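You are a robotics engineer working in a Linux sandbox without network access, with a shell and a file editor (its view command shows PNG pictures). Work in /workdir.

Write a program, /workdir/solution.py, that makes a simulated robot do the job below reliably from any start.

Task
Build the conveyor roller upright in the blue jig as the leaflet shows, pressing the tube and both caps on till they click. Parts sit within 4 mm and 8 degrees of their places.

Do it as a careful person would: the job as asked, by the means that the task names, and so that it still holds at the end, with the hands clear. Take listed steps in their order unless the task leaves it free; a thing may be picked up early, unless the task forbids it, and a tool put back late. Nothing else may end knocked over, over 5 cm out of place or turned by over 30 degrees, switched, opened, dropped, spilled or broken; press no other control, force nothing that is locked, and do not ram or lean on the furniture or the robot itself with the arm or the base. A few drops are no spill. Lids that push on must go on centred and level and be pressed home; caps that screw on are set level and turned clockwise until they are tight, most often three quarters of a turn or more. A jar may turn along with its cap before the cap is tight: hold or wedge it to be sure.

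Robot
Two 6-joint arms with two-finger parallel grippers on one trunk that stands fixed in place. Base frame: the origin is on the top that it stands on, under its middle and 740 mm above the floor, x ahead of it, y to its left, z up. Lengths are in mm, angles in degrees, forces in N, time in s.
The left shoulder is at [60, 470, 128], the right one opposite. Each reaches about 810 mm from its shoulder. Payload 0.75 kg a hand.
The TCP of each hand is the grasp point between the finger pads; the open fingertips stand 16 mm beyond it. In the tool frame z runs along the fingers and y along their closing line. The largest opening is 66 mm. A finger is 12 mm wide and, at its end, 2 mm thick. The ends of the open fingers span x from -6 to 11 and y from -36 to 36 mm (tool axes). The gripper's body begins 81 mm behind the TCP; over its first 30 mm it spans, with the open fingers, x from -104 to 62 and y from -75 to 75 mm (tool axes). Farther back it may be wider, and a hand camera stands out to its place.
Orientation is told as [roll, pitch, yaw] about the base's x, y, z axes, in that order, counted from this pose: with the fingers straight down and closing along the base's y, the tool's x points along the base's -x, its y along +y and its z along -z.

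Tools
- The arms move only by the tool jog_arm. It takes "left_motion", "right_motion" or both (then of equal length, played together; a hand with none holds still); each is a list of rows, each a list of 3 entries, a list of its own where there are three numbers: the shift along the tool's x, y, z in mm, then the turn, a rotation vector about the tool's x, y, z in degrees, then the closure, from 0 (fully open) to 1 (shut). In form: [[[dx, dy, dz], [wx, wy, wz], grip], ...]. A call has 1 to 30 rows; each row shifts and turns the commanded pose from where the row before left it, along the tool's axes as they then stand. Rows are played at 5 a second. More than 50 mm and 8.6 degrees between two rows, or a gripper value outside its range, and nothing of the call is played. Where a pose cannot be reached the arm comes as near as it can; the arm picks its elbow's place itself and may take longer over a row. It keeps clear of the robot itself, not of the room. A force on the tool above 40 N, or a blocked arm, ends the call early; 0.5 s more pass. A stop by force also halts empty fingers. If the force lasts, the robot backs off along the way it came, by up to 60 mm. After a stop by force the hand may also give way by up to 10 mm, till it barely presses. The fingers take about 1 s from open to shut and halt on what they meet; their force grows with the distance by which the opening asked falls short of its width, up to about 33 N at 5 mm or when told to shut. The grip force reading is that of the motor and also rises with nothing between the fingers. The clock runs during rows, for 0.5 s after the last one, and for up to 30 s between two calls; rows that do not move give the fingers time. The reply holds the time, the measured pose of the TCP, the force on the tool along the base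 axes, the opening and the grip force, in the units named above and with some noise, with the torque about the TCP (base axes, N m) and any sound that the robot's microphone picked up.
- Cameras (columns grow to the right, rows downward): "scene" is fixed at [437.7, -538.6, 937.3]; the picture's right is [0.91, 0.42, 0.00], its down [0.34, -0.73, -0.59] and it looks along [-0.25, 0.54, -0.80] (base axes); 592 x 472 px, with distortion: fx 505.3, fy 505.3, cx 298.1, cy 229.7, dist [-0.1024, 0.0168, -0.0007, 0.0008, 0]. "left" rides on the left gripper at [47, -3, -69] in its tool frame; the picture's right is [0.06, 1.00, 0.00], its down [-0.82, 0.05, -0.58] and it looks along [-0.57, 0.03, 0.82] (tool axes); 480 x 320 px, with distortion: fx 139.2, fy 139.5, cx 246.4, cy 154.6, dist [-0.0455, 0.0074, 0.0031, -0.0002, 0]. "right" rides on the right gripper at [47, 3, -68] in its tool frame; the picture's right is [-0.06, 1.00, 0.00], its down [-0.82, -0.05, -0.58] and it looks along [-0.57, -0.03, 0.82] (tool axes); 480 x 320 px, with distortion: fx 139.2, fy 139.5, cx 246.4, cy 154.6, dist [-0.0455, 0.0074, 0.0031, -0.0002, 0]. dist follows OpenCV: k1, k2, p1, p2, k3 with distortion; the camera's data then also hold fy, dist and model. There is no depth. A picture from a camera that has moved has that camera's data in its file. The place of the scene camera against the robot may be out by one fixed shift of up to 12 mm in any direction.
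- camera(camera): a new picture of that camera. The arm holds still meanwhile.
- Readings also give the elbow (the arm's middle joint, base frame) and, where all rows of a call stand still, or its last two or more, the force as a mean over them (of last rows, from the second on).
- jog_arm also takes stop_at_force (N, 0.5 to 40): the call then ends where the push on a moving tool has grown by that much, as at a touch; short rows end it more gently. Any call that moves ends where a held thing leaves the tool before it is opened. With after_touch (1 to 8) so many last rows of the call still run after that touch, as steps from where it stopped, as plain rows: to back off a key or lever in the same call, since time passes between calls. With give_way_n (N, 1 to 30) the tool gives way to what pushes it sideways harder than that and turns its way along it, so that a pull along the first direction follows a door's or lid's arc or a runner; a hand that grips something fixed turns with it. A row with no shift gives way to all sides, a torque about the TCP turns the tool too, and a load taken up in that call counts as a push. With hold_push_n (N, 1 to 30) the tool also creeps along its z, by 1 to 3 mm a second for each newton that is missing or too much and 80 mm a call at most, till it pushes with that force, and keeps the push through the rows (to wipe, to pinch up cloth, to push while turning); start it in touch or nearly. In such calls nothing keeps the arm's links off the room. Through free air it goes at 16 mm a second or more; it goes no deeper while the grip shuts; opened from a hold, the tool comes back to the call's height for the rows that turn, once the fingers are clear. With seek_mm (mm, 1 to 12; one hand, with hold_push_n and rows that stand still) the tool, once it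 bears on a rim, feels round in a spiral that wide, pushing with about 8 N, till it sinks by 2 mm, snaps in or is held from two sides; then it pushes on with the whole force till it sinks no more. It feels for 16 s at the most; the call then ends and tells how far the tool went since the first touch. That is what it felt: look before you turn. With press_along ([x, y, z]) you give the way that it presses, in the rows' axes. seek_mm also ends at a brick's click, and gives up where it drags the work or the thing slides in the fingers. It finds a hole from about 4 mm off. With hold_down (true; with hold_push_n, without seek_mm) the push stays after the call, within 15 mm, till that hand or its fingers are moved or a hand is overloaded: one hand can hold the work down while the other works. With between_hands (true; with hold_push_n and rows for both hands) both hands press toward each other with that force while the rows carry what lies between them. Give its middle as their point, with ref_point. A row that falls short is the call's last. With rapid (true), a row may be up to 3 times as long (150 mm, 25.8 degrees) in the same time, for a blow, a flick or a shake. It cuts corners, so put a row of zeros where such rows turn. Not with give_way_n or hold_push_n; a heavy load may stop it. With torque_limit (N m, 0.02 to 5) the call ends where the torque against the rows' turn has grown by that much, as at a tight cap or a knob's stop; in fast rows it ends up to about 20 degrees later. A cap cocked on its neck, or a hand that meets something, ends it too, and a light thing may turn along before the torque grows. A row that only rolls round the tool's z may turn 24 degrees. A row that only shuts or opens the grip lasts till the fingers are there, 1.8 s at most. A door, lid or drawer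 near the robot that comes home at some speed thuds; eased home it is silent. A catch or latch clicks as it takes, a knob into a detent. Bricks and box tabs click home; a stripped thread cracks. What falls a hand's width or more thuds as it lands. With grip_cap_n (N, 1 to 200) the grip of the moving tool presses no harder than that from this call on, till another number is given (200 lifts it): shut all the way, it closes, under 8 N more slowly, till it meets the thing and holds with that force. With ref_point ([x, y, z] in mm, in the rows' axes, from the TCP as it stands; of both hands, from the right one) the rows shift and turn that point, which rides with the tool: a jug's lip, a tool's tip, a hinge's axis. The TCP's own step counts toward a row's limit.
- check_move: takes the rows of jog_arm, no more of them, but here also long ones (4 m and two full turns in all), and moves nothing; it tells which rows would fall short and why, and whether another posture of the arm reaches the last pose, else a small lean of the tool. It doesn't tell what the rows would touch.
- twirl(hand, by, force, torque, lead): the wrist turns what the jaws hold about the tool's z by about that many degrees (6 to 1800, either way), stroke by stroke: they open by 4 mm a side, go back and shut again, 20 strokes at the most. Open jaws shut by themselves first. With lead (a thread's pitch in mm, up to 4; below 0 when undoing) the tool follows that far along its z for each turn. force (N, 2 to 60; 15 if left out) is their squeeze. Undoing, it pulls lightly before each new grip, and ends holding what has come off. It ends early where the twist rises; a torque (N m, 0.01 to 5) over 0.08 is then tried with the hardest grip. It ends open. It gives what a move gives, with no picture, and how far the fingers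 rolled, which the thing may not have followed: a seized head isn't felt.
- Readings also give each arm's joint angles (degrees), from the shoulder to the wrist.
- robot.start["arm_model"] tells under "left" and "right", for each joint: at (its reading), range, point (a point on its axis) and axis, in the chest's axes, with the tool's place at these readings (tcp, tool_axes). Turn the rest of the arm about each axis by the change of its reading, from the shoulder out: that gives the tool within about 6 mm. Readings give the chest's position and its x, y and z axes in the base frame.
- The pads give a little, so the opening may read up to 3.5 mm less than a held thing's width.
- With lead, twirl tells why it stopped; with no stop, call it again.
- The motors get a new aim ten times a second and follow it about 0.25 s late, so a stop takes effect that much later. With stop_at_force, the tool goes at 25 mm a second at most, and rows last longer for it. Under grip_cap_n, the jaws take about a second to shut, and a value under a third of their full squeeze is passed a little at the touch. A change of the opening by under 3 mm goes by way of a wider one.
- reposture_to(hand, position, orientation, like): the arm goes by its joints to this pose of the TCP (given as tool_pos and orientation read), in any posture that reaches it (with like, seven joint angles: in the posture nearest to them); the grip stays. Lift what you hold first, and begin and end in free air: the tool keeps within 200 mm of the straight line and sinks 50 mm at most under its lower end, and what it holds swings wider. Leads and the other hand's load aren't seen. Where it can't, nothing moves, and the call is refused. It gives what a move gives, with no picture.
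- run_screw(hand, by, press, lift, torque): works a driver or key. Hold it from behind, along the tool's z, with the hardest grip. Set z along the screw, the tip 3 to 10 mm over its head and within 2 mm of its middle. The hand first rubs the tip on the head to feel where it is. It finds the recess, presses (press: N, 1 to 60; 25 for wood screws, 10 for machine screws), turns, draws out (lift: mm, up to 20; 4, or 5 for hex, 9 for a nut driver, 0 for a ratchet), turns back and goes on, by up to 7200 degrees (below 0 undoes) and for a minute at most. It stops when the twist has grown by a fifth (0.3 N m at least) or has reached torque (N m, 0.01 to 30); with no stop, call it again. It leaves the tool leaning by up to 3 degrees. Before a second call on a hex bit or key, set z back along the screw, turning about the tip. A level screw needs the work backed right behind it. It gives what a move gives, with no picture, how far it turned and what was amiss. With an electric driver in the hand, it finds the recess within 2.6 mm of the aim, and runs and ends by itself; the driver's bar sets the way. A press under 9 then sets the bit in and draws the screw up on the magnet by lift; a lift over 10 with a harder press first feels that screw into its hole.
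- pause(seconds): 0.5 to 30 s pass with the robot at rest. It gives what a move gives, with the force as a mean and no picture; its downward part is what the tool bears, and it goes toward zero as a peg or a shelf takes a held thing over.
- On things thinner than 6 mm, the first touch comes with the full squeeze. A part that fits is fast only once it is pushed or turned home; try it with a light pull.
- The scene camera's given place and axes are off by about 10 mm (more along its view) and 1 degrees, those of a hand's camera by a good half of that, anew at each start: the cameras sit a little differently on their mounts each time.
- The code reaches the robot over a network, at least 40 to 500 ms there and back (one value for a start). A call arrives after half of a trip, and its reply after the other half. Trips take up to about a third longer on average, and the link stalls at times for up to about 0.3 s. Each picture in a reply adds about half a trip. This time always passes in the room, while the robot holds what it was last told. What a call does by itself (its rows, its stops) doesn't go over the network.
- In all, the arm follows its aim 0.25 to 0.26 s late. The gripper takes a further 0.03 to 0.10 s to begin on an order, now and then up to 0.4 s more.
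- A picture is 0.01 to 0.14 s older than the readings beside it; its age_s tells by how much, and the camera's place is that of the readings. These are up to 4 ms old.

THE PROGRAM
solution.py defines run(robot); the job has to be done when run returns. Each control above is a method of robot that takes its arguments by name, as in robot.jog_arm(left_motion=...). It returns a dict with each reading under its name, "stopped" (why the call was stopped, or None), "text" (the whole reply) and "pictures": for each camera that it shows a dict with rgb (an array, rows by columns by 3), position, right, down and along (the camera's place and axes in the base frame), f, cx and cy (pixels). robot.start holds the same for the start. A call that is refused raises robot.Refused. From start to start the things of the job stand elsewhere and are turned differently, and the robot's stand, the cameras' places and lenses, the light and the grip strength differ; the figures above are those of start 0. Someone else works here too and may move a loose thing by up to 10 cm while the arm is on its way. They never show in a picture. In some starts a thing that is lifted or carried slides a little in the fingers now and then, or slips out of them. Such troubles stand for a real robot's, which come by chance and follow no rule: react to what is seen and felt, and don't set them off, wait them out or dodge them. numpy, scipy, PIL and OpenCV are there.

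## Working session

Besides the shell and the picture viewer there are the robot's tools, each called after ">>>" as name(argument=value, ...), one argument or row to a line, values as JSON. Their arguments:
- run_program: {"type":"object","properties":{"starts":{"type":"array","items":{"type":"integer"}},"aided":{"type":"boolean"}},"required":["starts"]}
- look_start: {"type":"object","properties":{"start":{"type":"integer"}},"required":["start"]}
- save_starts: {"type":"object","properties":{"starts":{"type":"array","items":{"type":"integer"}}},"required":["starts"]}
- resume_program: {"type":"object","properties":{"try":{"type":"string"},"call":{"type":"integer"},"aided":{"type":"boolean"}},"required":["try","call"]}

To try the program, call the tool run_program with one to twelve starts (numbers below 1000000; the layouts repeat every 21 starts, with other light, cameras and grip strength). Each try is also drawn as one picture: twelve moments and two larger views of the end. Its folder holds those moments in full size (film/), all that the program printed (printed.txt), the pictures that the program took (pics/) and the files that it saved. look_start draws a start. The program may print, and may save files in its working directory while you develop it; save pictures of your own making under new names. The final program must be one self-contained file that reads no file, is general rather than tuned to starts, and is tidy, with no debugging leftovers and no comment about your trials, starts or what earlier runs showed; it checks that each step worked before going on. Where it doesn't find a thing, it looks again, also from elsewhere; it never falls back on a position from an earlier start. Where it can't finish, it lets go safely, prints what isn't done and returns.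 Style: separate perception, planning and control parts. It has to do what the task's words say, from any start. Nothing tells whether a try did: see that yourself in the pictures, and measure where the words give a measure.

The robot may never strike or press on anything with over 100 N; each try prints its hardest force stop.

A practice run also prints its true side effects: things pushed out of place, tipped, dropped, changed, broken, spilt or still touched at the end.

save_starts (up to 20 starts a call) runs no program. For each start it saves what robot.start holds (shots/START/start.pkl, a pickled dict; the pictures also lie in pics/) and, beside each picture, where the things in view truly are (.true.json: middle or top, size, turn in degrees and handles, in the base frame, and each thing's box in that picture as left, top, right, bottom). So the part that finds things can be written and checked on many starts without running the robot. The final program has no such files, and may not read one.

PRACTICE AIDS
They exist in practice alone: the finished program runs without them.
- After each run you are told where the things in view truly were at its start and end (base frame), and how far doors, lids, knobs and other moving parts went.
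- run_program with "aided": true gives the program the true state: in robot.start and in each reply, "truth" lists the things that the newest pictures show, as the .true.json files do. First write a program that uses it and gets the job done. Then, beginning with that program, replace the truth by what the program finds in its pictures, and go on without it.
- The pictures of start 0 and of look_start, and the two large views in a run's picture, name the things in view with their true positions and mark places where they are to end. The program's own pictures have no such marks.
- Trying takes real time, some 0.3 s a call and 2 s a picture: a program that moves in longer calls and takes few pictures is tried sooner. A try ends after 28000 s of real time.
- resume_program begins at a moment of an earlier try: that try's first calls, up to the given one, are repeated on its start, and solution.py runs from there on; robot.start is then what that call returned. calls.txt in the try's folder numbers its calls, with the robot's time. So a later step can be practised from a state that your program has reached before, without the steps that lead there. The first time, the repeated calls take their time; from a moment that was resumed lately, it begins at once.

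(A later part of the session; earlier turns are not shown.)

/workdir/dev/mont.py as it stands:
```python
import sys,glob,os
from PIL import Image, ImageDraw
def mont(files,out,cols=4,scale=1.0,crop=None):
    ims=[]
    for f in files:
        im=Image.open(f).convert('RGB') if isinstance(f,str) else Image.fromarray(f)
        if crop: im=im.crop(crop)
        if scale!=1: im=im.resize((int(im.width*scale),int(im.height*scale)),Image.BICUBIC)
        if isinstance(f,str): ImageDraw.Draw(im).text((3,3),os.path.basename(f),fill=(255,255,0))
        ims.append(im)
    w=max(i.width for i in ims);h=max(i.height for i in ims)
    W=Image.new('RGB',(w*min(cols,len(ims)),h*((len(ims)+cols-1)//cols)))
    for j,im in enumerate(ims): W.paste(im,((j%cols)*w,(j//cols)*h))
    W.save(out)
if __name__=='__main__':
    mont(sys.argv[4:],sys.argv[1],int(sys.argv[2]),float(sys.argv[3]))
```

```bash
cd /workdir/dev; grep -v '^      ' ../runs/024_start1/debug.txt | cut -c1-230 | sed -n '150,330p'
```

```text
== fetch pulley left real 621 truth ([244.0, 333.0, 23.0], 0)
  plan ('left', 0.3, array([240.8, 328.6,  50. , -45. ,   0. ]), True) pose [238.7 330.7   0. ] [0. 0. 1.]
   grip 66.0 -> 66.0 0.0
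  pic53 target True d [-3.5  1.8  7.3] yaw -0.0 dskew [0.5 1.7 0. ] own [] sup [86] [179] skew [ 0.1  0.8 -0.2] base [239.  329.3   7.3]
 - grasp None
  pic54 target True d [-0.9  0.2  1.6] yaw 0.0 dskew [0.3 0.5 0. ] own [] sup [74] [182] skew [ 0.4  1.3 -0.2] base [238.1 329.4   8.9]
  pic55 target True d [-0.2 -0.2  0.2] yaw 0.0 dskew [0.1 0.2 0. ] own [] sup [69] [181] skew [ 0.5  1.5 -0.2] base [238.  329.2   9.1]
   grip 0 -> 41.6 32.7
  pic56 load True (array([ 0.4, -2.8, -0. ,  0.3, -0.3,  0.3]), 74, 165) [35] H [ 1.  -2.9 49.1] slant -1.1 truth ([242.0, 331.0, 68.0], 0)
   !!DROP at [296.5 369.5 178.2 -22.9  44.4]
   !! jog_arm call 300 t 530.7 stopped None heard thud
   grip 66 -> 65.6 0.0
PRINT Trying again: dropped on purpose.
   grip 66.0 -> 65.6 0.2
== search pulley left real 662 truth ([336.0, 338.0, 23.0], 0)
== examine pulley left real 687 truth ([336.0, 338.0, 23.0], 0)
   grip 66.0 -> 65.6 0.2
== fetch pulley left real 708 truth ([336.0, 338.0, 23.0], 0)
  plan ('left', 0.3, array([333.9, 332.7,  50. , -30. ,   0. ]), True) pose [331.3 334.2   0. ] [-0.  0.  1.]
   grip 66.0 -> 65.6 0.0
  pic64 target True d [-1.   2.   8.6] yaw -0.0 dskew [ 0.9  2.3 -0. ] own [] sup [86] [180] skew [ 0.5  1.4 -0.2] base [331.5 334.5   8.6]
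 - grasp None
  pic65 target True d [-0.1 -0.3  0.3] yaw 0.0 dskew [ 0.1  0.1 -0. ] own [] sup [77] [180] skew [ 0.6  1.5 -0.2] base [331.4 334.2   9. ]
  pic66 target True d [ 0.1  0.1 -0.2] yaw -0.0 dskew [-0.1  0.2  0. ] own [] sup [80] [181] skew [ 0.5  1.7 -0.2] base [331.5 334.3   8.8]
   grip 0 -> 41.6 33.1
  pic67 load True (array([ 0.2, -2.8, -0.5,  0.4, -0.2,  0. ]), 68, 166) [25] H [ 2.8 -3.3 49.3] slant -0.5 truth ([336.0, 337.0, 68.0], 0)
== deliver pulley left real 735 truth ([336.0, 337.0, 68.0], 0)
  pic68 load True (array([-0. , -0.1,  0.1, -0. ,  0. , -0. ]), 67, 165) (array([-0. , -0.1,  0.1,  0. ,  0. , -0. ]), 67, 166) [46, 46] H [ 2.8 -3.4 49.4] slant -0.5 truth ([259.0, 162.0, 249.0], 1)
  pic68 target True d [ 0.8 -3.7  0.7] yaw 0.4 dskew [0.5 0.1 0.1] own [0.4 0.3 0. ] sup [83 42] [107  49] skew [ 0.1 -0.9 -0.2] base [235.4 190.8   3. ]
 - peep ([259.0, 162.0, 249.0], 1)
  pic69 load True (array([-0. ,  0. ,  0.1,  0.2, -0. ,  0. ]), 67, 165) (array([-0. ,  0. ,  0.1,  0.2,  0. ,  0. ]), 67, 165) [46, 46] H [ 2.8 -3.5 49.5] slant -0.5 truth ([261.0, 159.0, 243.0], 3)
  pic69 target True d [-0.6 -0.4 -0.1] yaw -0.2 dskew [0.1 0.1 0.1] own [ 0.   0.1 -0. ] sup [84 18] [100  43] skew [-0.3 -1.6 -0.2] base [238.5 188.5   1. ]
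  pic69 target True d [ 3.1 -2.3 -2. ] yaw -0.3 dskew [-0.4 -0.7  0. ] own [0.1 0.2 0. ] sup [83 45] [106  48] skew [-0.3 -1.6 -0.2] base [238.5 188.5   1. ]
 - enter ([261.0, 159.0, 243.0], 3)
  pic70 load True (array([ 0. , -0. , -0.1, -0.1, -0.1, -0. ]), 67, 165) (array([ 0. , -0.1, -0.1, -0.1, -0.1, -0. ]), 66, 165) [45, 43] H [ 2.7 -3.5 49.4] slant -0.5 truth ([246.0, 191.0, 239.0], 3)
  pic70 target True d [-0.1  0.1  0. ] yaw 0.0 dskew [-0.  -0.1 -0. ] own [ 0. -0. -0.] sup [90 50] [106   4] skew [-0.3 -1.6 -0.2] base [238.4 188.6   1. ]
 - feel_in ([243.0, 193.0, 228.0], 11)
   !! jog_arm call 352 t 628.9 stopped stopped in row 3 (left hand): it sank and bears again, or is held from two sides; the commanded pose is now the measured one heard None
 - peep ([242.0, 197.0, 245.0], 35)
  pic71 load True (array([ 4. , -0.3,  0.4,  0.7, -0.6,  0.1]), 35, 158) (array([ 7.1,  0.1, -2.4,  0.4, -5. ,  0.1]), 43, 137) [-15, 3] H [ 6.4 -3.6 46.8] slant -5.5 truth ([258.0, 167.0, 245.0], 37)
  pic71 target True d [-0.2  1.1  0.2] yaw 0.1 dskew [-0.1  0.3 -0. ] own [0. 0. 0.] sup [52 32] [90 43] skew [-0.3 -1.4 -0.3] base [238.2 189.6   1.2]
  pic71 target True d [-8.7 10.   2.6] yaw 0.3 dskew [0.5 2.8 0. ] own [-0.  0.  0.] sup [53 49] [98 57] skew [-0.3 -1.4 -0.3] base [238.2 189.6   1.2]
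 - enter ([258.0, 167.0, 245.0], 37)
  pic72 load True (array([-0. , -0. ,  0.4,  0.4, -0.4,  0. ]), 42, 134) (array([-2.5, -0.2,  0.9,  1.9,  4.2, -0. ]), 40, 157) [3, 0] H [ 6.1 -3.9 47.2] slant -5.9 truth ([241.0, 197.0, 243.0], 42)
  pic72 target False d [ 0.1 -0.1  0.1] yaw -0.0 dskew [0.  0.  0.1] own [-0.  0. -0.] sup [41  0] [34  0] skew [-0.3 -1.4 -0.3] base [238.2 189.6   1.2]
 - feel_in ([243.0, 195.0, 219.0], 40)
   !! jog_arm call 368 t 658.6 stopped stopped in row 3 (left hand): it sank and bears again, or is held from two sides; the commanded pose is now the measured one heard None
 - peep ([245.0, 189.0, 247.0], 60)
  pic73 load False (array([ 0.3, -0.2, -1. , -0.2, -0.1, -0.1]), 27, 129) (array([ 1.3,  0.1, -1.4,  0.5,  5.6,  0.1]), 30, 153) [-17, -15] H [ 6.1 -3.9 47.2] slant -5.9 truth ([263.0, 163.0, 248.0], 64)
PRINT Trying again: the pulley doesn't show in the fingers.
== deliver pulley left real 839 truth ([263.0, 163.0, 250.0], 64)
  pic74 load False (array([-2.3,  0.3, -2.9,  0.2, -1.5,  0. ]), 34, 131) (array([-2.3,  0.2, -3.4,  0.4, -2.4,  0.2]), 30, 126) [-13, -12] H [ 6.1 -3.9 47.2] slant -5.9 truth ([274.0, 186.0, 258.0], 63)
PRINT Trying again: the pulley doesn't show in the fingers.
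== deliver pulley left real 850 truth ([274.0, 186.0, 258.0], 63)
  pic75 load False (array([ 2.4, -0. , -0.3,  0.1,  0.4,  0.1]), 22, 127) (array([-0.9,  0.6, -2.3,  0.7,  8.6,  0.5]), 27, 171) [-24, -23] H [ 6.1 -3.9 47.2] slant -5.9 truth ([233.0, 156.0, 257.0], 63)
PRINT Trying again: the pulley doesn't show in the fingers.
== deliver pulley left real 864 truth ([233.0, 157.0, 257.0], 63)
== put_down pulley left real 864 truth ([233.0, 157.0, 257.0], 63)
  pic76 load False (array([ 0.1,  0.1, -1.3, -0.1, -1.3,  0. ]), 21, 124) (array([ 2.7,  0. , -6.3, -0.8, -1.8, -0.1]), 28, 122) [-23, -15] H [ 6.1 -3.9 47.2] slant -5.9 truth ([227.0, 370.0, 63.0], 63)
 - set_down ([227.0, 370.0, 63.0], 63)
 - let_go ([228.0, 370.0, 24.0], 85)
   grip 66.0 -> 65.6 0.2
== examine pulley left real 921 truth ([227.0, 370.0, 24.0], 84)
   grip 66.0 -> 65.6 0.0
== fetch pulley left real 935 truth ([227.0, 370.0, 24.0], 84)
  plan ('left', 29.3, array([231.1, 361. ,  30.2, -29.1, -39. ]), False) pose [204.2 376.   22.7] [ 0.9 -0.5  0.1]
   grip 66.0 -> 65.6 0.1
  pic79 target True d [-1.1  0.9  2.3] yaw 0.7 dskew [0. 2. 0.] own [] sup [59] [221] skew [-0.4  1.  -0.2] base [206.3 374.3  25. ]
  pic79 target True d [-1.5  1.2  2.2] yaw 0.8 dskew [0.  2.3 0. ] own [] sup [59] [221] skew [-0.4  1.  -0.2] base [206.3 374.3  25. ]
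 - grasp None
  pic80 target True d [0.1 0.5 0.5] yaw -0.2 dskew [-0.1 -0.  -0.2] own [] sup [61] [219] skew [-0.5  1.  -0.4] base [206.4 374.9  25.5]
  pic80 target True d [-0.   0.4  0.4] yaw -0.6 dskew [ 0.1 -0.1 -0. ] own [] sup [63] [219] skew [-0.5  1.  -0.4] base [206.4 374.9  25.5]
  pic81 target True d [-0.5 -0.2  0.5] yaw -0.0 dskew [ 0.4 -0.  -0.1] own [] sup [65] [212] skew [-0.   1.  -0.5] base [205.9 374.6  26. ]
  pic81 target True d [-0.4 -0.1  0.5] yaw -0.9 dskew [ 0.1 -0.   0. ] own [] sup [71] [212] skew [-0.   1.  -0.5] base [205.9 374.6  26. ]
   grip 0 -> 48.2 32.7
  pic82 load True (array([ 1.7, -0.7, -1.1, -1.2,  2.9,  1.3]), 50, 207) (array([-2.9, -1.1,  2.8, -1. , -0.2,  1.1]), 44, 207) [14, 6, -35, -40] H [21.1  0.2 23.3] slant 47.7 truth ([226.0, 368.0, 68.0], 85)
== deliver pulley left real 982 truth ([226.0, 368.0, 68.0], 85)
== put_down pulley left real 982 truth ([226.0, 368.0, 68.0], 85)
  pic83 load True (array([-1.6, -0.9,  1.9, -0.5, -0.5,  0.4]), 63, 205) (array([-1.6, -1. ,  1.9, -0.4, -0.6,  0.2]), 65, 205) [43, 50, -31, -14] H [19.3 -0.4 25.4] slant 47.2 truth ([329.0, 292.0, 60.0], 5)
 - set_down ([329.0, 292.0, 60.0], 5)
 - let_go ([334.0, 291.0, 23.0], 1)
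   grip 66.0 -> 66.0 0.0
== examine pulley left real 1046 truth ([334.0, 291.0, 23.0], 0)
   grip 66.0 -> 66.0 0.0
== fetch pulley left real 1066 truth ([334.0, 291.0, 23.0], 0)
  plan ('left', 0.3, array([331.9, 285.2,  50. , -30. ,   0. ]), True) pose [329.3 286.7   0. ] [-0.  0.  1.]
   grip 66.0 -> 66.0 0.1
  pic86 target True d [-2.7  1.6  7.5] yaw -0.0 dskew [ 0.5  1.9 -0. ] own [] sup [88] [179] skew [ 0.2  1.  -0.2] base [329.8 286.6   7.5]
 - grasp None
  pic87 target True d [-0.7  0.1  1.2] yaw 0.0 dskew [ 0.2  0.4 -0. ] own [] sup [77] [181] skew [ 0.3  1.4 -0.2] base [329.2 286.7   8.7]
  pic88 target True d [-0.2 -0.2  0.2] yaw -0.0 dskew [-0.1  0.2  0. ] own [] sup [70] [180] skew [ 0.3  1.6 -0.2] base [329.  286.5   8.9]
   grip 0 -> 42.1 32.8
  pic89 load True (array([-0.1, -2.8, -0.1,  0.1, -0.4,  0. ]), 74, 167) [35] H [ 2.4 -3.  49.4] slant -0.5 truth ([332.0, 290.0, 67.0], 0)
== deliver pulley left real 1092 truth ([332.0, 290.0, 67.0], 0)
  pic90 load True (array([ 0. , -0.1, -0.1,  0.3, -0.1,  0. ]), 79, 167) [66] H [ 2.3 -3.3 49.3] slant -0.6 truth ([276.0, 217.0, 249.0], 2)
  pic90 target True d [-1.   0.6  3.7] yaw 0.2 dskew [ 0.5  1.  -0.1] own [-0.6 -0.3  0. ] sup [92 50] [105  46] skew [ 0.1  0.1 -0.3] base [237.5 189.1   4.8]
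 - peep ([276.0, 217.0, 249.0], 2)
  pic91 load True (array([ 0. , -0. , -0.1,  0.1, -0. ,  0. ]), 79, 167) [65] H [ 2.3 -3.4 49.1] slant -0.6 truth ([273.0, 219.0, 246.0], 2)
  pic91 target True d [-0.2 -0.9  0.6] yaw -0.0 dskew [0.2 0.2 0.1] own [-0.3  0.  -0. ] sup [93 47] [101  44] skew [ 0.3  0.3 -0.2] base [237.3 188.1   5.3]
 - enter ([273.0, 219.0, 246.0], 2)
  pic92 load True (array([-0., -0.,  0.,  0., -0.,  0.]), 79, 167) [66] H [ 2.3 -3.4 49.2] slant -0.6 truth ([238.0, 200.0, 243.0], 2)
  pic92 target True d [-0.4 -0.6  0.6] yaw 0.1 dskew [ 0.  -0.  -0.1] own [-0.1  0.  -0. ] sup [94  0] [101   0] skew [ 0.4  0.3 -0.2] base [236.9 187.5   5.9]
 - push_home ([238.0, 199.0, 212.0], 2)
 - let_go ([239.0, 200.0, 111.0], 2)
   grip 66.0 -> 66.0 0.2
== inspect pulley left real 1147 truth ([237.0, 201.0, 65.0], 0)
  pic93 target True d [-0.3 -0.2  0.6] yaw 0.2 dskew [ 0.2  0.1 -0.1] own [ 0.   0.  -0.  -0.3 -0.  -0.6] sup [82 44 83] [ 70  68 159] skew [ 0.6  0.4 -0.3] base [236.6 187.4   6.4]
== fetch tube left real 1148 truth ([89.0, 80.0, 50.0], 0)
  plan ('left', 0.0, array([ 82.2,  72. ,  89. , -90. ,   0. ]), True) pose [82.2 75.   0. ] [0. 0. 1.]
   grip 66.0 -> 66.0 0.1
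  pic94 target True d [-1.   3.6  8.6] yaw -0.0 dskew [-0.5  0.4  0. ] own [] sup [86] [111] skew [-0.9 -0.5 -0.2] base [81.5 75.3  8.6]
 - grasp None
  pic95 target True d [-0.7  1.4  0.9] yaw 0.0 dskew [-0.1  0.5 -0.1] own [] sup [77] [114] skew [-1.  -0.  -0.3] base [80.8 76.7  9.5]
  pic96 target True d [-0.7  0.9  1. ] yaw 0.0 dskew [ 0.1  1.1 -0. ] own [] sup [81] [118] skew [-0.9  1.1 -0.3] base [80.1 77.6 10.5]
   grip 0 -> 49.4 33.8
  pic97 load False (array([ 1.1, -0.3,  0.1, -0.6, -1.7, -0. ]), 40, 118) (array([ 1.2, -0.3,  0.1, -0.7, -1.7, -0. ]), 38, 118) [-1, -2, -13] H [ 2.7 -0.1 88.5] slant -0.1 truth ([87.0, 80.0, 95.0], 1)
   !!DROP at [107.7 144.9 247.  -61.9  43.1]
   !! jog_arm call 521 t 921.9 stopped None heard thud
   grip 66 -> 66.0 0.1
PRINT Trying again: dropped on purpose.
   grip 66.0 -> 66.0 0.0
== search tube left real 1190 truth ([130.0, 110.0, 50.0], 0)
== examine tube left real 1192 truth ([130.0, 110.0, 50.0], 0)
   grip 66.0 -> 66.0 0.0
== fetch tube right real 1218 truth ([130.0, 110.0, 50.0], 0)
  plan ('right', 57.8, array([ -90.5, -439.2,   34.2,  183. ,    5. ]), False) pose [-138.3 -441.7   25. ] [1.  0.1 0. ]
   grip 66.0 -> 66.0 0.1
   !!extra jog_arm {'right hand out of reach, approached as far as the arm can': "row 21 (row 21: the arm would meet the robot's body; short by 5.0 mm and 3.0 degrees)"}
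  pic101 target True d [ -0.3 -13.7  -2.7] yaw -3.0 dskew [ 0.5  0.1 -0.1] own [] sup [44] [106] skew [ 1.7 -0.4 -4.1] base [-138.6 -452.8   22.3]
  pic101 target True d [ 6.2 -4.  -2. ] yaw -3.3 dskew [ 0.4 -0.5 -0.1] own [] sup [33] [108] skew [ 1.7 -0.4 -4.1] base [-138.6 -452.8   22.3]
 - grasp None
   !!extra jog_arm {'right hand out of reach, approached as far as the arm can': "row 1 (row 1: the arm would meet the robot's body; short by 13.0 mm and 3.0 degrees)"}
  pic102 target False d [-0.3  0.1 -0.1] yaw 0.1 dskew [-0. -0. -0.] own [] sup [26] [174] skew [ 1.7 -0.4 -4.1] base [-138.6 -452.8   22.3]
  pic102 target False d [ 6.6  7.4 -1.5] yaw 0.1 dskew [-1.7 -1.3  0. ] own [] sup [33] [106] skew [ 1.7 -0.4 -4.1] base [-138.6 -452.8   22.3]
PRINT Trying again: the camera doesn't show what was expected.
   grip 66.0 -> 66.0 0.0
== fetch tube right real 1260 truth ([130.0, 110.0, 50.0], 0)
  plan None pose [-138.6 -452.8   25. ] [ 1. -0.  0.]
  plan None pose [-138.6 -452.8   25. ] [ 1. -0.  0.]
PRINT Trying again: the tube can't be reached.
   grip 66.0 -> 66.0 0.1
== search tube right real 1303 truth ([130.0, 110.0, 50.0], 0)
== examine tube right real 1341 truth ([130.0, 110.0, 50.0], 0)
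   grip 66.0 -> 66.0 0.1
== fetch tube left real 1363 truth ([130.0, 110.0, 50.0], 0)
  plan ('left', 0.0, array([122.8, 100.4,  89. , -75. ,   0. ]), True) pose [122.  103.3   0. ] [-0.  0.  1.]
   grip 66.0 -> 66.0 0.1
  pic110 target True d [0.5 4.6 8.2] yaw -0.0 dskew [0.2 2.2 0. ] own [] sup [91] [109] skew [-0.2  1.3 -0.2] base [122.5 107.1   8.2]
 - grasp None
  pic111 target True d [-0.4  0.   0.8] yaw 0.0 dskew [-0.1  0.2 -0. ] own [] sup [92] [114] skew [-0.3  1.4 -0.2] base [122.1 107.1   9. ]
  pic112 target True d [-0.5  0.3  0.8] yaw 0.0 dskew [ 0.   0.1 -0. ] own [] sup [85] [120] skew [-0.3  1.5 -0.3] base [121.6 107.4   9.9]
   grip 0 -> 48.8 33.0
  pic113 load True (array([-2.3, -1.1,  2.2,  0.6,  1.4,  0.1]), 48, 123) (array([-2.3, -1.1,  2.4,  0.6,  1.4,  0.1]), 46, 126) [3, 6, -13] H [ 1.5 -1.8 89.8] slant 1.0 truth ([128.0, 109.0, 94.0], 1)
== deliver tube left real 1388 truth ([128.0, 109.0, 94.0], 1)
  pic114 load True (array([-0.3, -0.2,  1.5, -0.3,  0.1,  0.1]), 53, 121) (array([-0.3, -0.2,  1.6, -0.3,  0.1,  0.1]), 52, 121) [16, 15, -11] H [ 1.3 -1.6 91.3] slant 1.1 truth ([259.0, 156.0, 282.0], 1)
  pic114 target True d [-3.5  4.3 -3.6] yaw 0.2 dskew [0.7 0.6 0. ] own [-0.6 -0.1 -0.   0.1 -0.4  0. ] sup [87 36 66] [ 64  49 131] skew [ 0.3 -0.2 -0.2] base [233.8 192.4   1.7]
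  pic114 target True d [-4.2  5.  -3.7] yaw 0.3 dskew [0.8 0.8 0. ] own [-0.4  0.  -0.   0.2 -0.2  0. ] sup [85 36 66] [ 64  49 132] skew [ 0.3 -0.2 -0.2] base [233.8 192.4   1.7]
 - peep ([259.0, 156.0, 282.0], 1)
  pic115 load True (array([ 1.1, -0.6, -0.4, -0.4, -0.7,  0.2]), 53, 118) (array([ 0.1, -0.1, -0.1, -0. , -0. ,  0. ]), 51, 121) [14, 14, -12] H [ 1.3 -1.6 90.9] slant 0.4 truth ([257.0, 165.0, 274.0], 1)
  pic115 target True d [-0.3  0.1  0.3] yaw 0.2 dskew [-0.   0.  -0.1] own [-0. -0. -0. -0. -0.  0.] sup [86 46 67] [ 60  43 126] skew [ 0.3 -0.2 -0.3] base [233.4 192.5   2. ]
 - enter ([257.0, 165.0, 274.0], 1)
  pic116 load True (array([-1.4, -0.1, -1.7, -0. ,  1.2, -0. ]), 49, 121) (array([ 1.2, -0.9, -3.7, -0.6, -0.7,  0.2]), 93, 115) [10, 59, -9] H [ 1.5 -1.7 87.2] slant -0.3 truth ([237.0, 199.0, 272.0], 1)
  pic116 target True d [ 0.5 -0.4 -0.1] yaw -0.1 dskew [-0.  -0.   0.1] own [-0.  -0.  -0.   0.   0.1  0. ] sup [80  0 63] [50  0 93] skew [ 0.3 -0.2 -0.3] base [233.9 192.1   1.9]
 - enter ([238.0, 198.0, 236.0], 2)
  pic117 load True (array([ 0.1,  0. , -0. ,  0. , -0.1,  0. ]), 90, 115) (array([-0.6,  0.1, -7.3,  0.2,  0.6, -0. ]), 49, 116) [58, -3] H [ 1.5 -1.7 87.2] slant -0.4 truth ([238.0, 197.0, 144.0], 2)
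  pic117 target True d [-1.9  1.1 -0.2] yaw 0.0 dskew [ 0.1 -0.4  0. ] own [ 0.1  0.1 -0.   0.   0.1 -0. ] sup [83 40 73] [49 52 34] skew [ 0.4 -0.6 -0.3] base [232.  193.3   1.7]
   !! jog_arm call 621 t 1136.6 stopped None heard snap
 - push_home ([238.0, 198.0, 125.0], 2)
 - let_go ([238.0, 198.0, 125.0], 2)
   grip 66.0 -> 65.8 0.1
== inspect tube left real 1463 truth ([237.0, 201.0, 124.0], 0)
  pic118 target True d [ 0.7 -0.5  0.5] yaw -0.0 dskew [-0.2  0.2 -0. ] own [ 0.2  0.1 -0.   0.2  0.1 -0.  -1.4 -0.5  3.7] sup [86 37  0 99] [ 51  56   0 104] skew [ 0.2 -0.4 -0.3] base [232.7 192.8   2.1]
== fetch yellow cap left real 1465 truth ([182.0, -23.0, 14.0], 0)
  plan ('left', 0.1, array([176. , -33.1,  35.5, -90. ,   0. ]), True) pose [176.  -30.1   0. ] [0. 0. 1.]
   grip 66.0 -> 65.8 0.1
  pic119 target True d [-1.8  4.4 10.5] yaw -0.0 dskew [0.6 1.7 0. ] own [] sup [85] [219] skew [ 0.2  0.9 -0.2] base [174.2 -25.7  10.5]
 - grasp None
  pic120 target True d [-0.5  0.8  0.4] yaw 0.0 dskew [0.2 0.3 0. ] own [] sup [87] [224] skew [ 0.4  1.2 -0.2] base [173.7 -24.9  10.9]
  pic121 target True d [-0.2 -0.  -0. ] yaw 0.0 dskew [-0.   0.1 -0. ] own [] sup [84] [219] skew [ 0.4  1.3 -0.3] base [173.5 -24.9  10.9]
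   grip 0 -> 0.0 24.3
PRINT Trying again: the fingers missed the yellow cap.
```

```bash
cd /workdir/dev; n=$(grep -n '== fetch yellow' ../runs/024_start1/debug.txt | head -1 | cut -d: -f1); sed -n "$n,+75p" ../runs/024_start1/debug.txt | cut -c1-220; cd ../runs/024_start1; python /workdir/dev/mont.py /tmp/m.png 3 0.8 ov_119_T1.jpg ov_120_T1.jpg ov_121_T1.jpg ov_068_T1.jpg ov_069_T1.jpg ov_069_T2.jpg
```

```text
== fetch yellow cap left real 1465 truth ([182.0, -23.0, 14.0], 0)
  plan ('left', 0.1, array([176. , -33.1,  35.5, -90. ,   0. ]), True) pose [176.  -30.1   0. ] [0. 0. 1.]
   grip 66.0 -> 65.8 0.1
      follow t1146.4 c628 p [233.1 195.6 249.9] err [-0.6  0.3 -0.1] [ 0.1  0.  -0. ] F [ 0.3  2.  -4.3] w 65.8
      follow t1149.5 c629 p [156.7  51.7 250.8] err [0.  0.7 0.8] [0.2 0.2 0.1] F [-1.6  8.5 -6. ] w 65.8
      follow t1151.8 c630 p [176.8 -32.4 107.5] err [ 0.8  0.7 -3. ] [ 0.  -0.  -0.2] F [-2.3 10.8 -2.3] w 65.8
  pic119 target True d [-1.8  4.4 10.5] yaw -0.0 dskew [0.6 1.7 0. ] own [] sup [85] [219] skew [ 0.2  0.9 -0.2] base [174.2 -25.7  10.5]
 - grasp None
      grasp t1154.5 c632 p [174.3 -28.9  60.7] err [ 0.1 -0.2 -2.5] [ 0.   0.1 -0.1] F [-0.2 -2.3  1.5] w 65.8
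  pic120 target True d [-0.5  0.8  0.4] yaw 0.0 dskew [0.2 0.3 0. ] own [] sup [87] [224] skew [ 0.4  1.2 -0.2] base [173.7 -24.9  10.9]
      lower t1156.3 c634 p [174.3 -29.4  56.6] err [ 0.6 -1.5  3. ] [-0.2  0.1 -0.1] F [ 2.1 -7.3  1.1] w 65.8
      lower t1157.4 c635 p [173.3 -27.3  46. ] err [-0.4  0.6 -0.4] [ 0.1 -0.1 -0.1] F [ 0.3 -2.4  3.2] w 65.8
  pic121 target True d [-0.2 -0.  -0. ] yaw 0.0 dskew [-0.   0.1 -0. ] own [] sup [84] [219] skew [ 0.4  1.3 -0.3] base [173.5 -24.9  10.9]
      relax t1159.1 c637 p [173.2 -26.4  45.2] err [-0.1  0.9 -0.8] [ 0.2 -0.1  0. ] F [-0.4  2.5 -1.8] w 65.8
   grip 0 -> 0.0 24.3
PRINT Trying again: the fingers missed the yellow cap.
      relax t1162.4 c639 p [173.4 -27.1  47. ] err [-0.1  0.2  0.1] [ 0.1 -0.   0. ] F [-0.1  3.1 -1.9] w 0.0
   grip 66.0 -> 66.0 0.1
      rise t1167.4 c641 p [174.  -27.5 244.4] err [0.1 1.  1.4] [-0.1 -0.2  0.4] F [-3.1 14.5 -7.4] w 66.0
== fetch yellow cap left real 1485 truth ([182.0, -26.0, 14.0], 0)
  plan ('left', 0.7, array([176.1, -26.8,  36.1, -30. ,   5. ]), True) pose [174.2 -25.7   0. ] [-0.  0.  1.]
   grip 66.0 -> 66.0 0.2
      follow t1171.4 c643 p [173.6 -28.  243.1] err [-0.4 -0.3 -2.1] [0.5 0.1 0.2] F [  2.6 -14.    5.7] w 66.0
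      follow t1173.5 c644 p [175.3 -27.2 130.8] err [-0.8 -0.4  0.8] [-0.2 -0.1 -0.1] F [-0.1 -1.7  4.1] w 66.0
      follow t1177.2 c645 p [176.2 -28.1 112.2] err [ 0.1 -1.3  1.1] [-0.2 -0.   0.2] F [-1.7 11.  -2.8] w 66.0
  pic122 target True d [-1.8 -7.  10.6] yaw -0.0 dskew [-0.8  1.4  0.1] own [] sup [80] [229] skew [-1.2  0.7 -0.2] base [172.4 -32.7  10.6]
 - grasp None
      grasp t1180.1 c647 p [174.3 -32.8  63.7] err [-0.   1.  -0.2] [-0.2 -0.1  0.3] F [ 0.2 -2.5  2.8] w 66.0
  pic123 target True d [-0.5 -0.1  0.5] yaw 0.0 dskew [ 0.1  0.2 -0. ] own [] sup [88] [224] skew [-1.1  0.9 -0.2] base [171.9 -32.8  11.1]
      lower t1181.8 c649 p [174.6 -33.1  55. ] err [ 0.7  0.8 -0.5] [0.3 0.1 0. ] F [0.6 0.4 3.1] w 66.0
      lower t1182.8 c650 p [173.7 -34.3  47.5] err [-0.2 -0.4  0.2] [-0.2  0.  -0. ] F [-0.1 -2.8  3.1] w 66.0
  pic124 target True d [ 0.   0.2 -0. ] yaw -0.0 dskew [-0.1 -0.   0. ] own [] sup [87] [218] skew [-1.1  0.9 -0.2] base [172.  -32.5  11.1]
      relax t1184.6 c652 p [173.7 -33.7  45.9] err [ 0.   0.6 -1.6] [ 0.1 -0.1  0. ] F [ 0.5 -1.1 -1.2] w 66.0
   grip 0 -> 0.0 24.8
PRINT Trying again: the fingers missed the yellow cap.
      relax t1187.7 c654 p [173.2 -34.3  47.4] err [ 0.   0.1 -0.1] [0. 0. 0.] F [0.6 0.2 0.2] w 0.0
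   grip 66.0 -> 66.0 0.0
      rise t1192.7 c656 p [172.9 -34.6 241.3] err [ 0.1  0.3 -1.7] [0.3 0.2 0. ] F [-1.8 15.8 -8.2] w 66.0
== fetch yellow cap left real 1506 truth ([181.0, -29.0, 14.0], 0)
  plan ('left', 1.1, array([ 170.3,  -34.8,   35.5, -135. ,    0. ]), True) pose [172.4 -32.7   0. ] [-0.  0.  1.]
   grip 66.0 -> 66.0 0.0
      follow t1196.2 c658 p [168.4 -19.9 240.4] err [-0.3 -1.9 -1.4] [ 0.1 -0.  -0.1] F [  4.2 -13.8   6.4] w 66.0
      follow t1201.4 c659 p [165.4 -18.2 127.4] err [-1.3  0.3 -2.6] [ 0.1 -0.1  0.1] F [-1.2  4.1  1.2] w 66.0
      follow t1202.7 c660 p [169.5 -34.6 110.3] err [-0.8  0.2 -0.2] [ 0.3 -0.  -0.1] F [-3.3 10.5 -2.6] w 66.0
  pic125 target True d [ 3.4  2.9 10.8] yaw -0.0 dskew [ 1.5  0.9 -0. ] own [] sup [85] [220] skew [ 1.1  0.3 -0.3] base [175.9 -29.8  10.8]
 - grasp None
      grasp t1205.4 c662 p [174.4 -33.6  64.1] err [ 0.6 -1.7  0.6] [-0.3  0.1 -0.1] F [ 0.1 -1.7  2.8] w 66.0
  pic126 target True d [-0.3  1.1  0.4] yaw 0.0 dskew [ 0.3  0.4 -0. ] own [] sup [83] [224] skew [ 1.4  0.7 -0.3] base [175.6 -28.7  11.1]
      settle t1207.2 c664 p [173.9 -30.4  60.5] err [ 0.4  0.4 -3.3] [0.4 0.1 0.2] F [  2.6 -12.5  -0.7] w 66.0
      lower t1208.2 c665 p [173.7 -30.7  53.8] err [0.2 0.1 0.2] [ 0.  0. -0.] F [-0.1 -2.1  2.5] w 66.0
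      lower t1209.3 c666 p [173.7 -31.   46.5] err [ 0.2 -0.2 -0.1] [ 0.   0.  -0.1] F [ 1.9 -3.1  2.3] w 66.0
  pic127 target True d [0.2 0.1 0.2] yaw 0.0 dskew [0.  0.1 0. ] own [] sup [79] [219] skew [ 1.4  0.8 -0.2] base [175.8 -28.6  11.3]
      relax t1210.9 c668 p [173.7 -31.2  45.8] err [ 0.  -0.2 -0.7] [0. 0. 0.] F [ 0.9 -5.4  0.4] w 66.0
   grip 0 -> 0.0 24.8
PRINT Trying again: the fingers missed the yellow cap.
      relax t1214.1 c670 p [173.7 -31.2  46.7] err [-0.1  0.   0. ] [0. 0. 0.] F [ 0.8 -4.6 -0.4] w 0.0
   grip 66.0 -> 66.0 0.0
      rise t1219.1 c672 p [174.1 -30.2 244.5] err [0.5 1.4 1.5] [-0.2  0.1  0.3] F [-3.9 14.9 -7. ] w 66.0
== fetch yellow cap left real 1531 truth ([179.0, -27.0, 14.0], 0)
  plan ('left', 2.1, array([178.8, -29. ,  35.5,  15. ,   0. ]), True) pose [175.9 -29.8   0. ] [-0.  0.  1.]
   grip 66.0 -> 66.0 0.0
      follow t1223.8 c674 p [155.   52.4 254.5] err [-0.4  1.7  4.5] [-0.7  0.   0.1] F [  2.3 -10.4   4.3] w 66.0
      follow t1233.9 c676 p [159.5  54.5 257.8] err [-0.1  2.8  7.8] [-1.  -0.2 -0.2] F [-0.7  3.5 -1.8] w 66.0
      follow t1236.4 c677 p [178.1 -28.1  95.9] err [ -0.7   0.9 -14.6] [1.6 0.4 0.1] F [-3.7 11.5 -1.2] w 66.0
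  pic128 target True d [-3.2 -6.4 10.2] yaw -0.0 dskew [-1.   0.4  0. ] own [] sup [87] [221] skew [-1.4 -0.1 -0.2] base [172.6 -36.2  10.2]
 - grasp None
      grasp t1238.9 c679 p [175.1 -35.3  57.3] err [-0.4  0.2 -5.6] [0.5 0.1 0. ] F [ 2.1 -9.5 -0.2] w 66.0
  pic129 target True d [0.1 0.3 1. ] yaw 0.0 dskew [-0.1  0.2 -0.1] own [] sup [88] [224] skew [-1.5  0.  -0.3] base [172.8 -35.9  11.2]
      settle t1240.7 c681 p [174.9 -34.5  56.7] err [-0.8  0.6 -7.2] [0.7 0.3 0.1] F [  2.1 -10.3  -0.2] w 66.0
      settle t1241.8 c682 p [175.6 -34.7  63.3] err [-0.1  0.4 -0.6] [ 0.2 -0.  -0. ] F [ 1.3 -3.9 -2. ] w 66.0
      lower t1242.9 c683 p [175.6 -35.2  54.3] err [-0.1 -0.1 -0.7] [ 0.  -0.1 -0. ] F [ 0.6 -2.   2.7] w 66.0
      lower t1244.0 c684 p [175.6 -35.8  46.5] err [-0.1 -0.7 -0.2] [ 0.  -0.1 -0. ] F [ 0.2 -2.5  2.8] w 66.0
  pic130 target True d [-0.3 -0.1 -0.2] yaw -0.0 dskew [-0.1  0.   0. ] own [] sup [92] [217] skew [-1.6  0.  -0.3] base [172.5 -36.   11. ]
      relax t1245.6 c686 p [175.6 -35.6  46. ] err [ 0.   0.2 -0.5] [0. 0. 0.] F [ 1.  -0.3 -0.5] w 66.0
   grip 0 -> 0.0 26.0
PRINT Trying again: the fingers missed the yellow cap.
```

View /tmp/m.png

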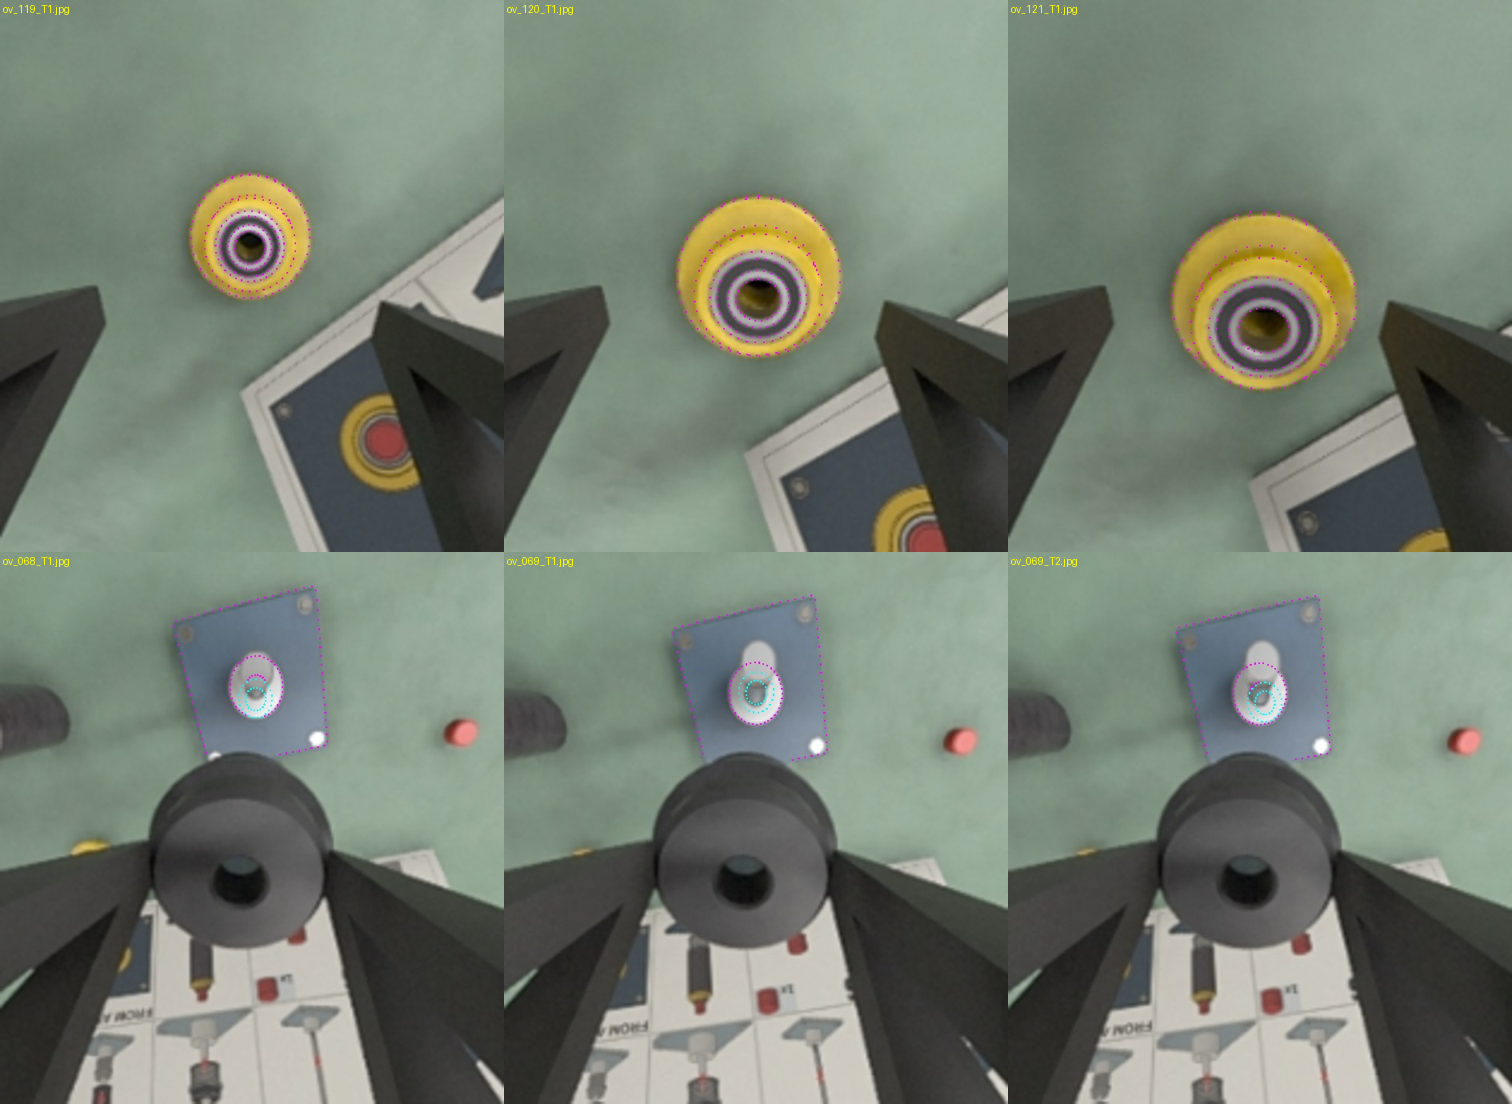

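```bash
cd /workdir; grep -H '^mount' runs/0[12]*/debug.txt | awk -F'[:]' '{print $1, $2}' | sed 's/runs\///; s/\/debug.txt//' | sort -t't' -k3 | awk '{k=$1; sub(/^[0-9]*_/,"",k); print k, $0}' | sort -V | cut -d' ' -f2- | awk '{print}' | head -150; ls runs/024_start1 | grep _E
```

```text
010_start0 mount [ 33.9   4.4 -61.5] [-0.1  0.2  0.3] [1.]
010_start0 mount [ 47.6  -4.5 -77.8] [-0.1  0.3 -0.3] [1.]
011_start0 mount [ 33.9   4.4 -61.5] [-0.1  0.2  0.3] [1.]
011_start0 mount [ 47.7  -4.5 -77.8] [-0.1  0.3 -0.3] [1.]
012_start0 mount [ 33.9   4.4 -61.6] [-0.1  0.2  0.3] [1.]
012_start0 mount [ 47.7  -4.5 -77.8] [-0.1  0.3 -0.4] [1.]
010_start1 mount [ 38.4   2.3 -58.5] [ 0.  -0.4  0.2] [1.]
010_start1 mount [ 45.9   9.  -62.2] [-0.2 -0.2 -0.3] [0.9]
011_start1 mount [ 38.4   2.3 -58.5] [ 0.  -0.4  0.2] [1.]
011_start1 mount [ 45.9   9.  -62.2] [-0.2 -0.2 -0.3] [0.9]
012_start1 mount [ 38.4   2.3 -58.5] [ 0.  -0.4  0.2] [1.]
012_start1 mount [ 46.    9.  -62.2] [-0.2 -0.2 -0.3] [0.9]
023_start1 mount [ 40.8  -1.4 -66.8] [ 0.1  0.2 -0.6] [0.7]
023_start1 mount [ 46.    9.  -62.2] [-0.2 -0.2 -0.3] [0.9]
024_start1 mount [ 40.8  -1.3 -66.6] [ 0.1  0.2 -0.6] [0.7]
024_start1 mount [ 45.9   9.  -62.2] [-0.2 -0.2 -0.3] [0.9]
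012_start2 mount [ 49.3   7.6 -70.3] [ 0.1 -0.3  0.2] [0.9]
012_start2 mount [ 51.1  -3.4 -68.4] [-0.   0.1  0.4] [0.9]
013_start2 mount [ 49.3   7.6 -70.4] [ 0.2 -0.3  0.2] [0.9]
013_start2 mount [ 51.2  -3.4 -68.4] [-0.   0.1  0.4] [0.9]
021_start2 mount [ 49.3   7.6 -70.4] [ 0.2 -0.3  0.2] [0.9]
021_start2 mount [ 51.2  -3.5 -68.4] [-0.   0.2  0.4] [1.]
013_start3 mount [ 48.6  -0.4 -68. ] [-0.2  0.2 -0.6] [1.]
013_start3 mount [ 50.3   5.2 -64.3] [0.1 0.3 0.2] [1.]
022_start3 mount [ 48.6  -0.3 -68. ] [-0.1  0.2 -0.6] [1.]
022_start3 mount [ 50.3   5.2 -64.3] [0.1 0.4 0.2] [1.]
023_start3 mount [ 48.6  -0.4 -68. ] [-0.1  0.2 -0.6] [1.]
023_start3 mount [ 50.3   5.2 -64.3] [0.1 0.3 0.2] [1.]
024_start3 mount [ 48.6  -0.4 -68. ] [-0.2  0.2 -0.6] [1.]
024_start3 mount [ 50.3   5.2 -64.3] [0.1 0.3 0.2] [1.]
013_start4 mount [ 41.2  -5.2 -69.6] [ 0.1 -0.4  0.1] [1.]
013_start4 mount [ 43.8   0.8 -69.2] [-0.   0.   0.2] [0.9]
022_start4 mount [ 41.2  -5.2 -69.6] [ 0.1 -0.4  0.1] [1.]
022_start4 mount [ 43.8   0.8 -69.2] [-0.   0.1  0.2] [0.9]
024_start4 mount [ 41.2  -5.2 -69.6] [ 0.1 -0.4  0.1] [1.]
024_start4 mount [ 43.8   0.8 -69.2] [-0.   0.   0.2] [0.9]
013_start5 mount [ 43.4  -7.4 -58.8] [-0.2 -0.  -0.4] [1.]
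013_start5 mount [ 50.8   2.1 -70.3] [-0.2 -0.4  0.2] [1.]
013_start6 mount [ 47.5   0.9 -60.9] [-0.3 -0.2 -0.3] [1.]
013_start6 mount [ 50.9  -3.3 -71.9] [ 0.1 -0.   0.1] [0.9]
021_start6 mount [ 47.5   0.9 -60.9] [-0.2 -0.2 -0.4] [0.9]
021_start6 mount [ 50.9  -3.3 -71.9] [ 0.  -0.   0.1] [0.9]
013_start7 mount [ 46.9   3.9 -59.9] [ 0.6 -0.2  0.3] [0.9]
013_start7 mount [ 52.3  -1.9 -72.6] [-0.   0.3 -0.2] [0.9]
021_start7 mount [ 46.9   3.9 -59.9] [ 0.6 -0.2  0.3] [0.9]
021_start7 mount [ 52.3  -1.9 -72.6] [-0.   0.3 -0.2] [0.9]
013_start8 mount [ 51.7  -6.2 -70.2] [-0.2 -0.1  0. ] [1.]
013_start8 mount [ 56.5   6.1 -69.5] [-0.1 -0.2  0. ] [1.]
021_start8 mount [ 51.7  -6.2 -70.2] [-0.2 -0.1  0. ] [1.]
021_start8 mount [ 56.5   6.1 -69.5] [-0.1 -0.2  0. ] [1.]
013_start9 mount [ 50.2  -2.5 -70.9] [-0.1  0.3 -0.2] [1.]
013_start9 mount [ 54.8   1.9 -77.2] [ 0.   0.2 -0.4] [0.9]
013_start10 mount [ 48.6  -2.6 -67.9] [0.2 0.5 0.2] [1.]
013_start10 mount [ 54.    1.8 -65.7] [-0.1  0.1  0. ] [1.]
022_start10 mount [ 48.6  -2.7 -67.8] [0.2 0.6 0.2] [1.]
022_start10 mount [ 54.    1.8 -65.7] [-0.1  0.1  0. ] [1.]
023_start10 mount [ 48.6  -2.6 -67.9] [0.2 0.5 0.2] [1.]
023_start10 mount [ 54.1   1.8 -65.7] [-0.1  0.1  0. ] [1.]
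013_start11 mount [ 42.5  -2.  -74. ] [0.  0.  0.4] [1.]
013_start11 mount [ 48.9  -0.8 -73.8] [ 0.2 -0.  -0.4] [1.]
021_start11 mount [ 42.5  -2.  -74. ] [-0.   0.   0.4] [1.]
021_start11 mount [ 48.9  -0.8 -73.8] [ 0.2 -0.  -0.4] [1.]
013_start12 mount [ 42.4  -0.2 -68.5] [-0.2  0.5 -0.4] [0.9]
013_start12 mount [ 52.4   0.2 -69.9] [ 0.1 -0.2  0.4] [0.9]
021_start12 mount [ 42.4  -0.2 -68.5] [-0.2  0.5 -0.4] [0.9]
021_start12 mount [ 52.3   0.2 -69.9] [ 0.1 -0.2  0.4] [1.]
022_start12 mount [ 42.4  -0.2 -68.5] [-0.2  0.5 -0.4] [0.9]
022_start12 mount [ 52.4   0.2 -69.9] [ 0.1 -0.3  0.4] [0.9]
024_start12 mount [ 42.4  -0.2 -68.5] [-0.2  0.5 -0.4] [0.9]
024_start12 mount [ 52.4   0.2 -69.9] [ 0.1 -0.3  0.4] [1.]
012_start13 mount [ 40.2   1.4 -63.1] [-0.3 -0.4  0. ] [1.]
012_start13 mount [ 53.   -4.5 -76.4] [ 0.1  0.4 -0.1] [1.]
013_start14 mount [ 41.    1.7 -56.7] [0.3 0.1 0.4] [1.]
013_start14 mount [ 48.5  -3.8 -70.5] [-0.   0.7 -0.2] [1.]
ov_006_EE1.jpg
ov_006_EE2.jpg
```

```bash
cd /workdir; ls shots | tr '\n' ' '; echo; cat dev/data.py | head -30; diff <(sed -n '/class Fit/,/^Trace/p' dev/src_013/30_vision.py) <(sed -n '/class Fit/,/^Trace/p' dev/src/30_vision.py) | head -150; cd runs/024_start1;  python /workdir/dev/mont.py /tmp/m.png 2 1 ov_006_EE1.jpg ov_006_EE2.jpg
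```

```text
0 1 10 11 12 13 14 15 16 17 18 19 2 20 21 22 23 24 25 26 27 28 29 3 30 31 32 33 34 35 36 37 38 39 4 5 6 7 8 9 
from off import *
def survey(s):
    f=glob.glob(f'/workdir/runs/00[89]_start{s}/log.pkl')[0]; L=pickle.load(open(f,'rb')); T={}
    for tag,cam,r,rep in L:
        for t in r['truth']: T[t['name'].split()[0]]=t
    return None,T
```

View /tmp/m.png

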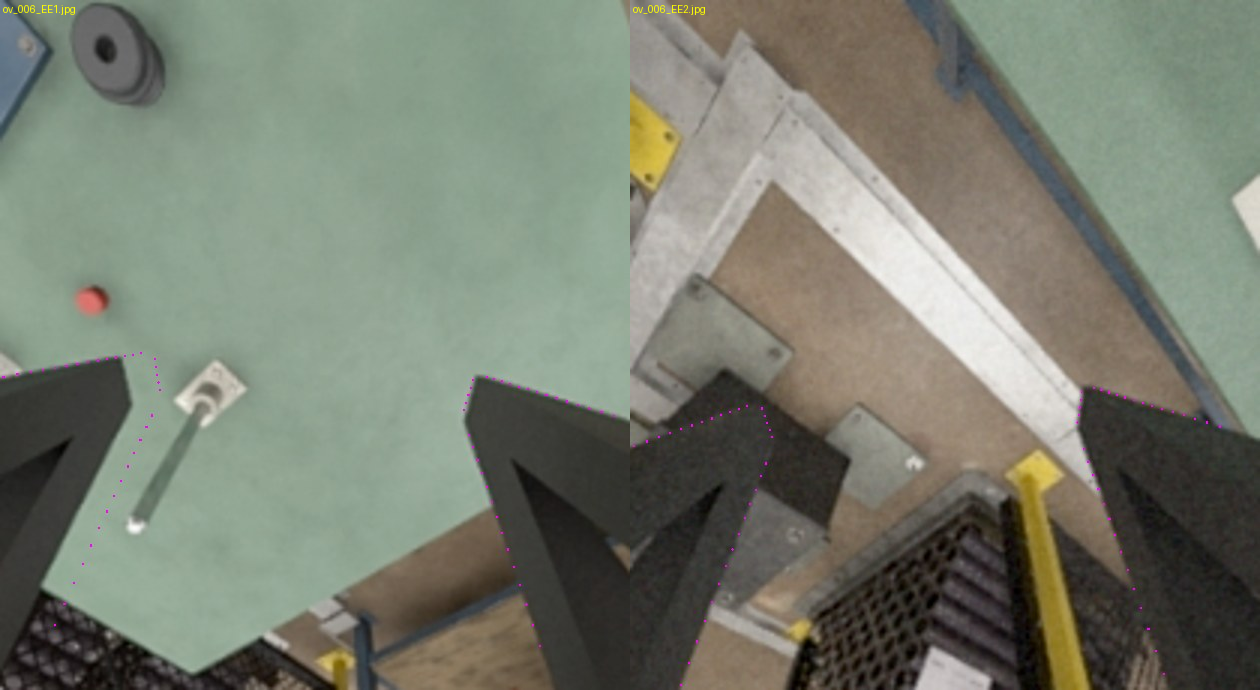

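>>> save_starts(
  starts=[100,101,102,103,104,105,106,107,108,109,110,111,112,113,114,115,116,117,118,119],
)

```text
shots/100: start.pkl, pics/000_scene.true.json, pics/000_right.true.json, pics/000_left.true.json
shots/101: start.pkl, pics/000_scene.true.json, pics/000_right.true.json, pics/000_left.true.json
shots/102: start.pkl, pics/000_scene.true.json, pics/000_right.true.json, pics/000_left.true.json
shots/103: start.pkl, pics/000_scene.true.json, pics/000_right.true.json, pics/000_left.true.json
shots/104: start.pkl, pics/000_scene.true.json, pics/000_right.true.json, pics/000_left.true.json
shots/105: start.pkl, pics/000_scene.true.json, pics/000_right.true.json, pics/000_left.true.json
shots/106: start.pkl, pics/000_scene.true.json, pics/000_right.true.json, pics/000_left.true.json
shots/107: start.pkl, pics/000_scene.true.json, pics/000_right.true.json, pics/000_left.true.json
shots/108: start.pkl, pics/000_scene.true.json, pics/000_right.true.json, pics/000_left.true.json
shots/109: start.pkl, pics/000_scene.true.json, pics/000_right.true.json, pics/000_left.true.json
shots/110: start.pkl, pics/000_scene.true.json, pics/000_right.true.json, pics/000_left.true.json
shots/111: start.pkl, pics/000_scene.true.json, pics/000_right.true.json, pics/000_left.true.json
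shots/112: start.pkl, pics/000_scene.true.json, pics/000_right.true.json, pics/000_left.true.json
shots/113: start.pkl, pics/000_scene.true.json, pics/000_right.true.json, pics/000_left.true.json
shots/114: start.pkl, pics/000_scene.true.json, pics/000_right.true.json, pics/000_left.true.json
shots/115: start.pkl, pics/000_scene.true.json, pics/000_right.true.json, pics/000_left.true.json
shots/116: start.pkl, pics/000_scene.true.json, pics/000_right.true.json, pics/000_left.true.json
shots/117: start.pkl, pics/000_scene.true.json, pics/000_right.true.json, pics/000_left.true.json
shots/118: start.pkl, pics/000_scene.true.json, pics/000_right.true.json, pics/000_left.true.json
shots/119: start.pkl, pics/000_scene.true.json, pics/000_right.true.json, pics/000_left.true.json
```

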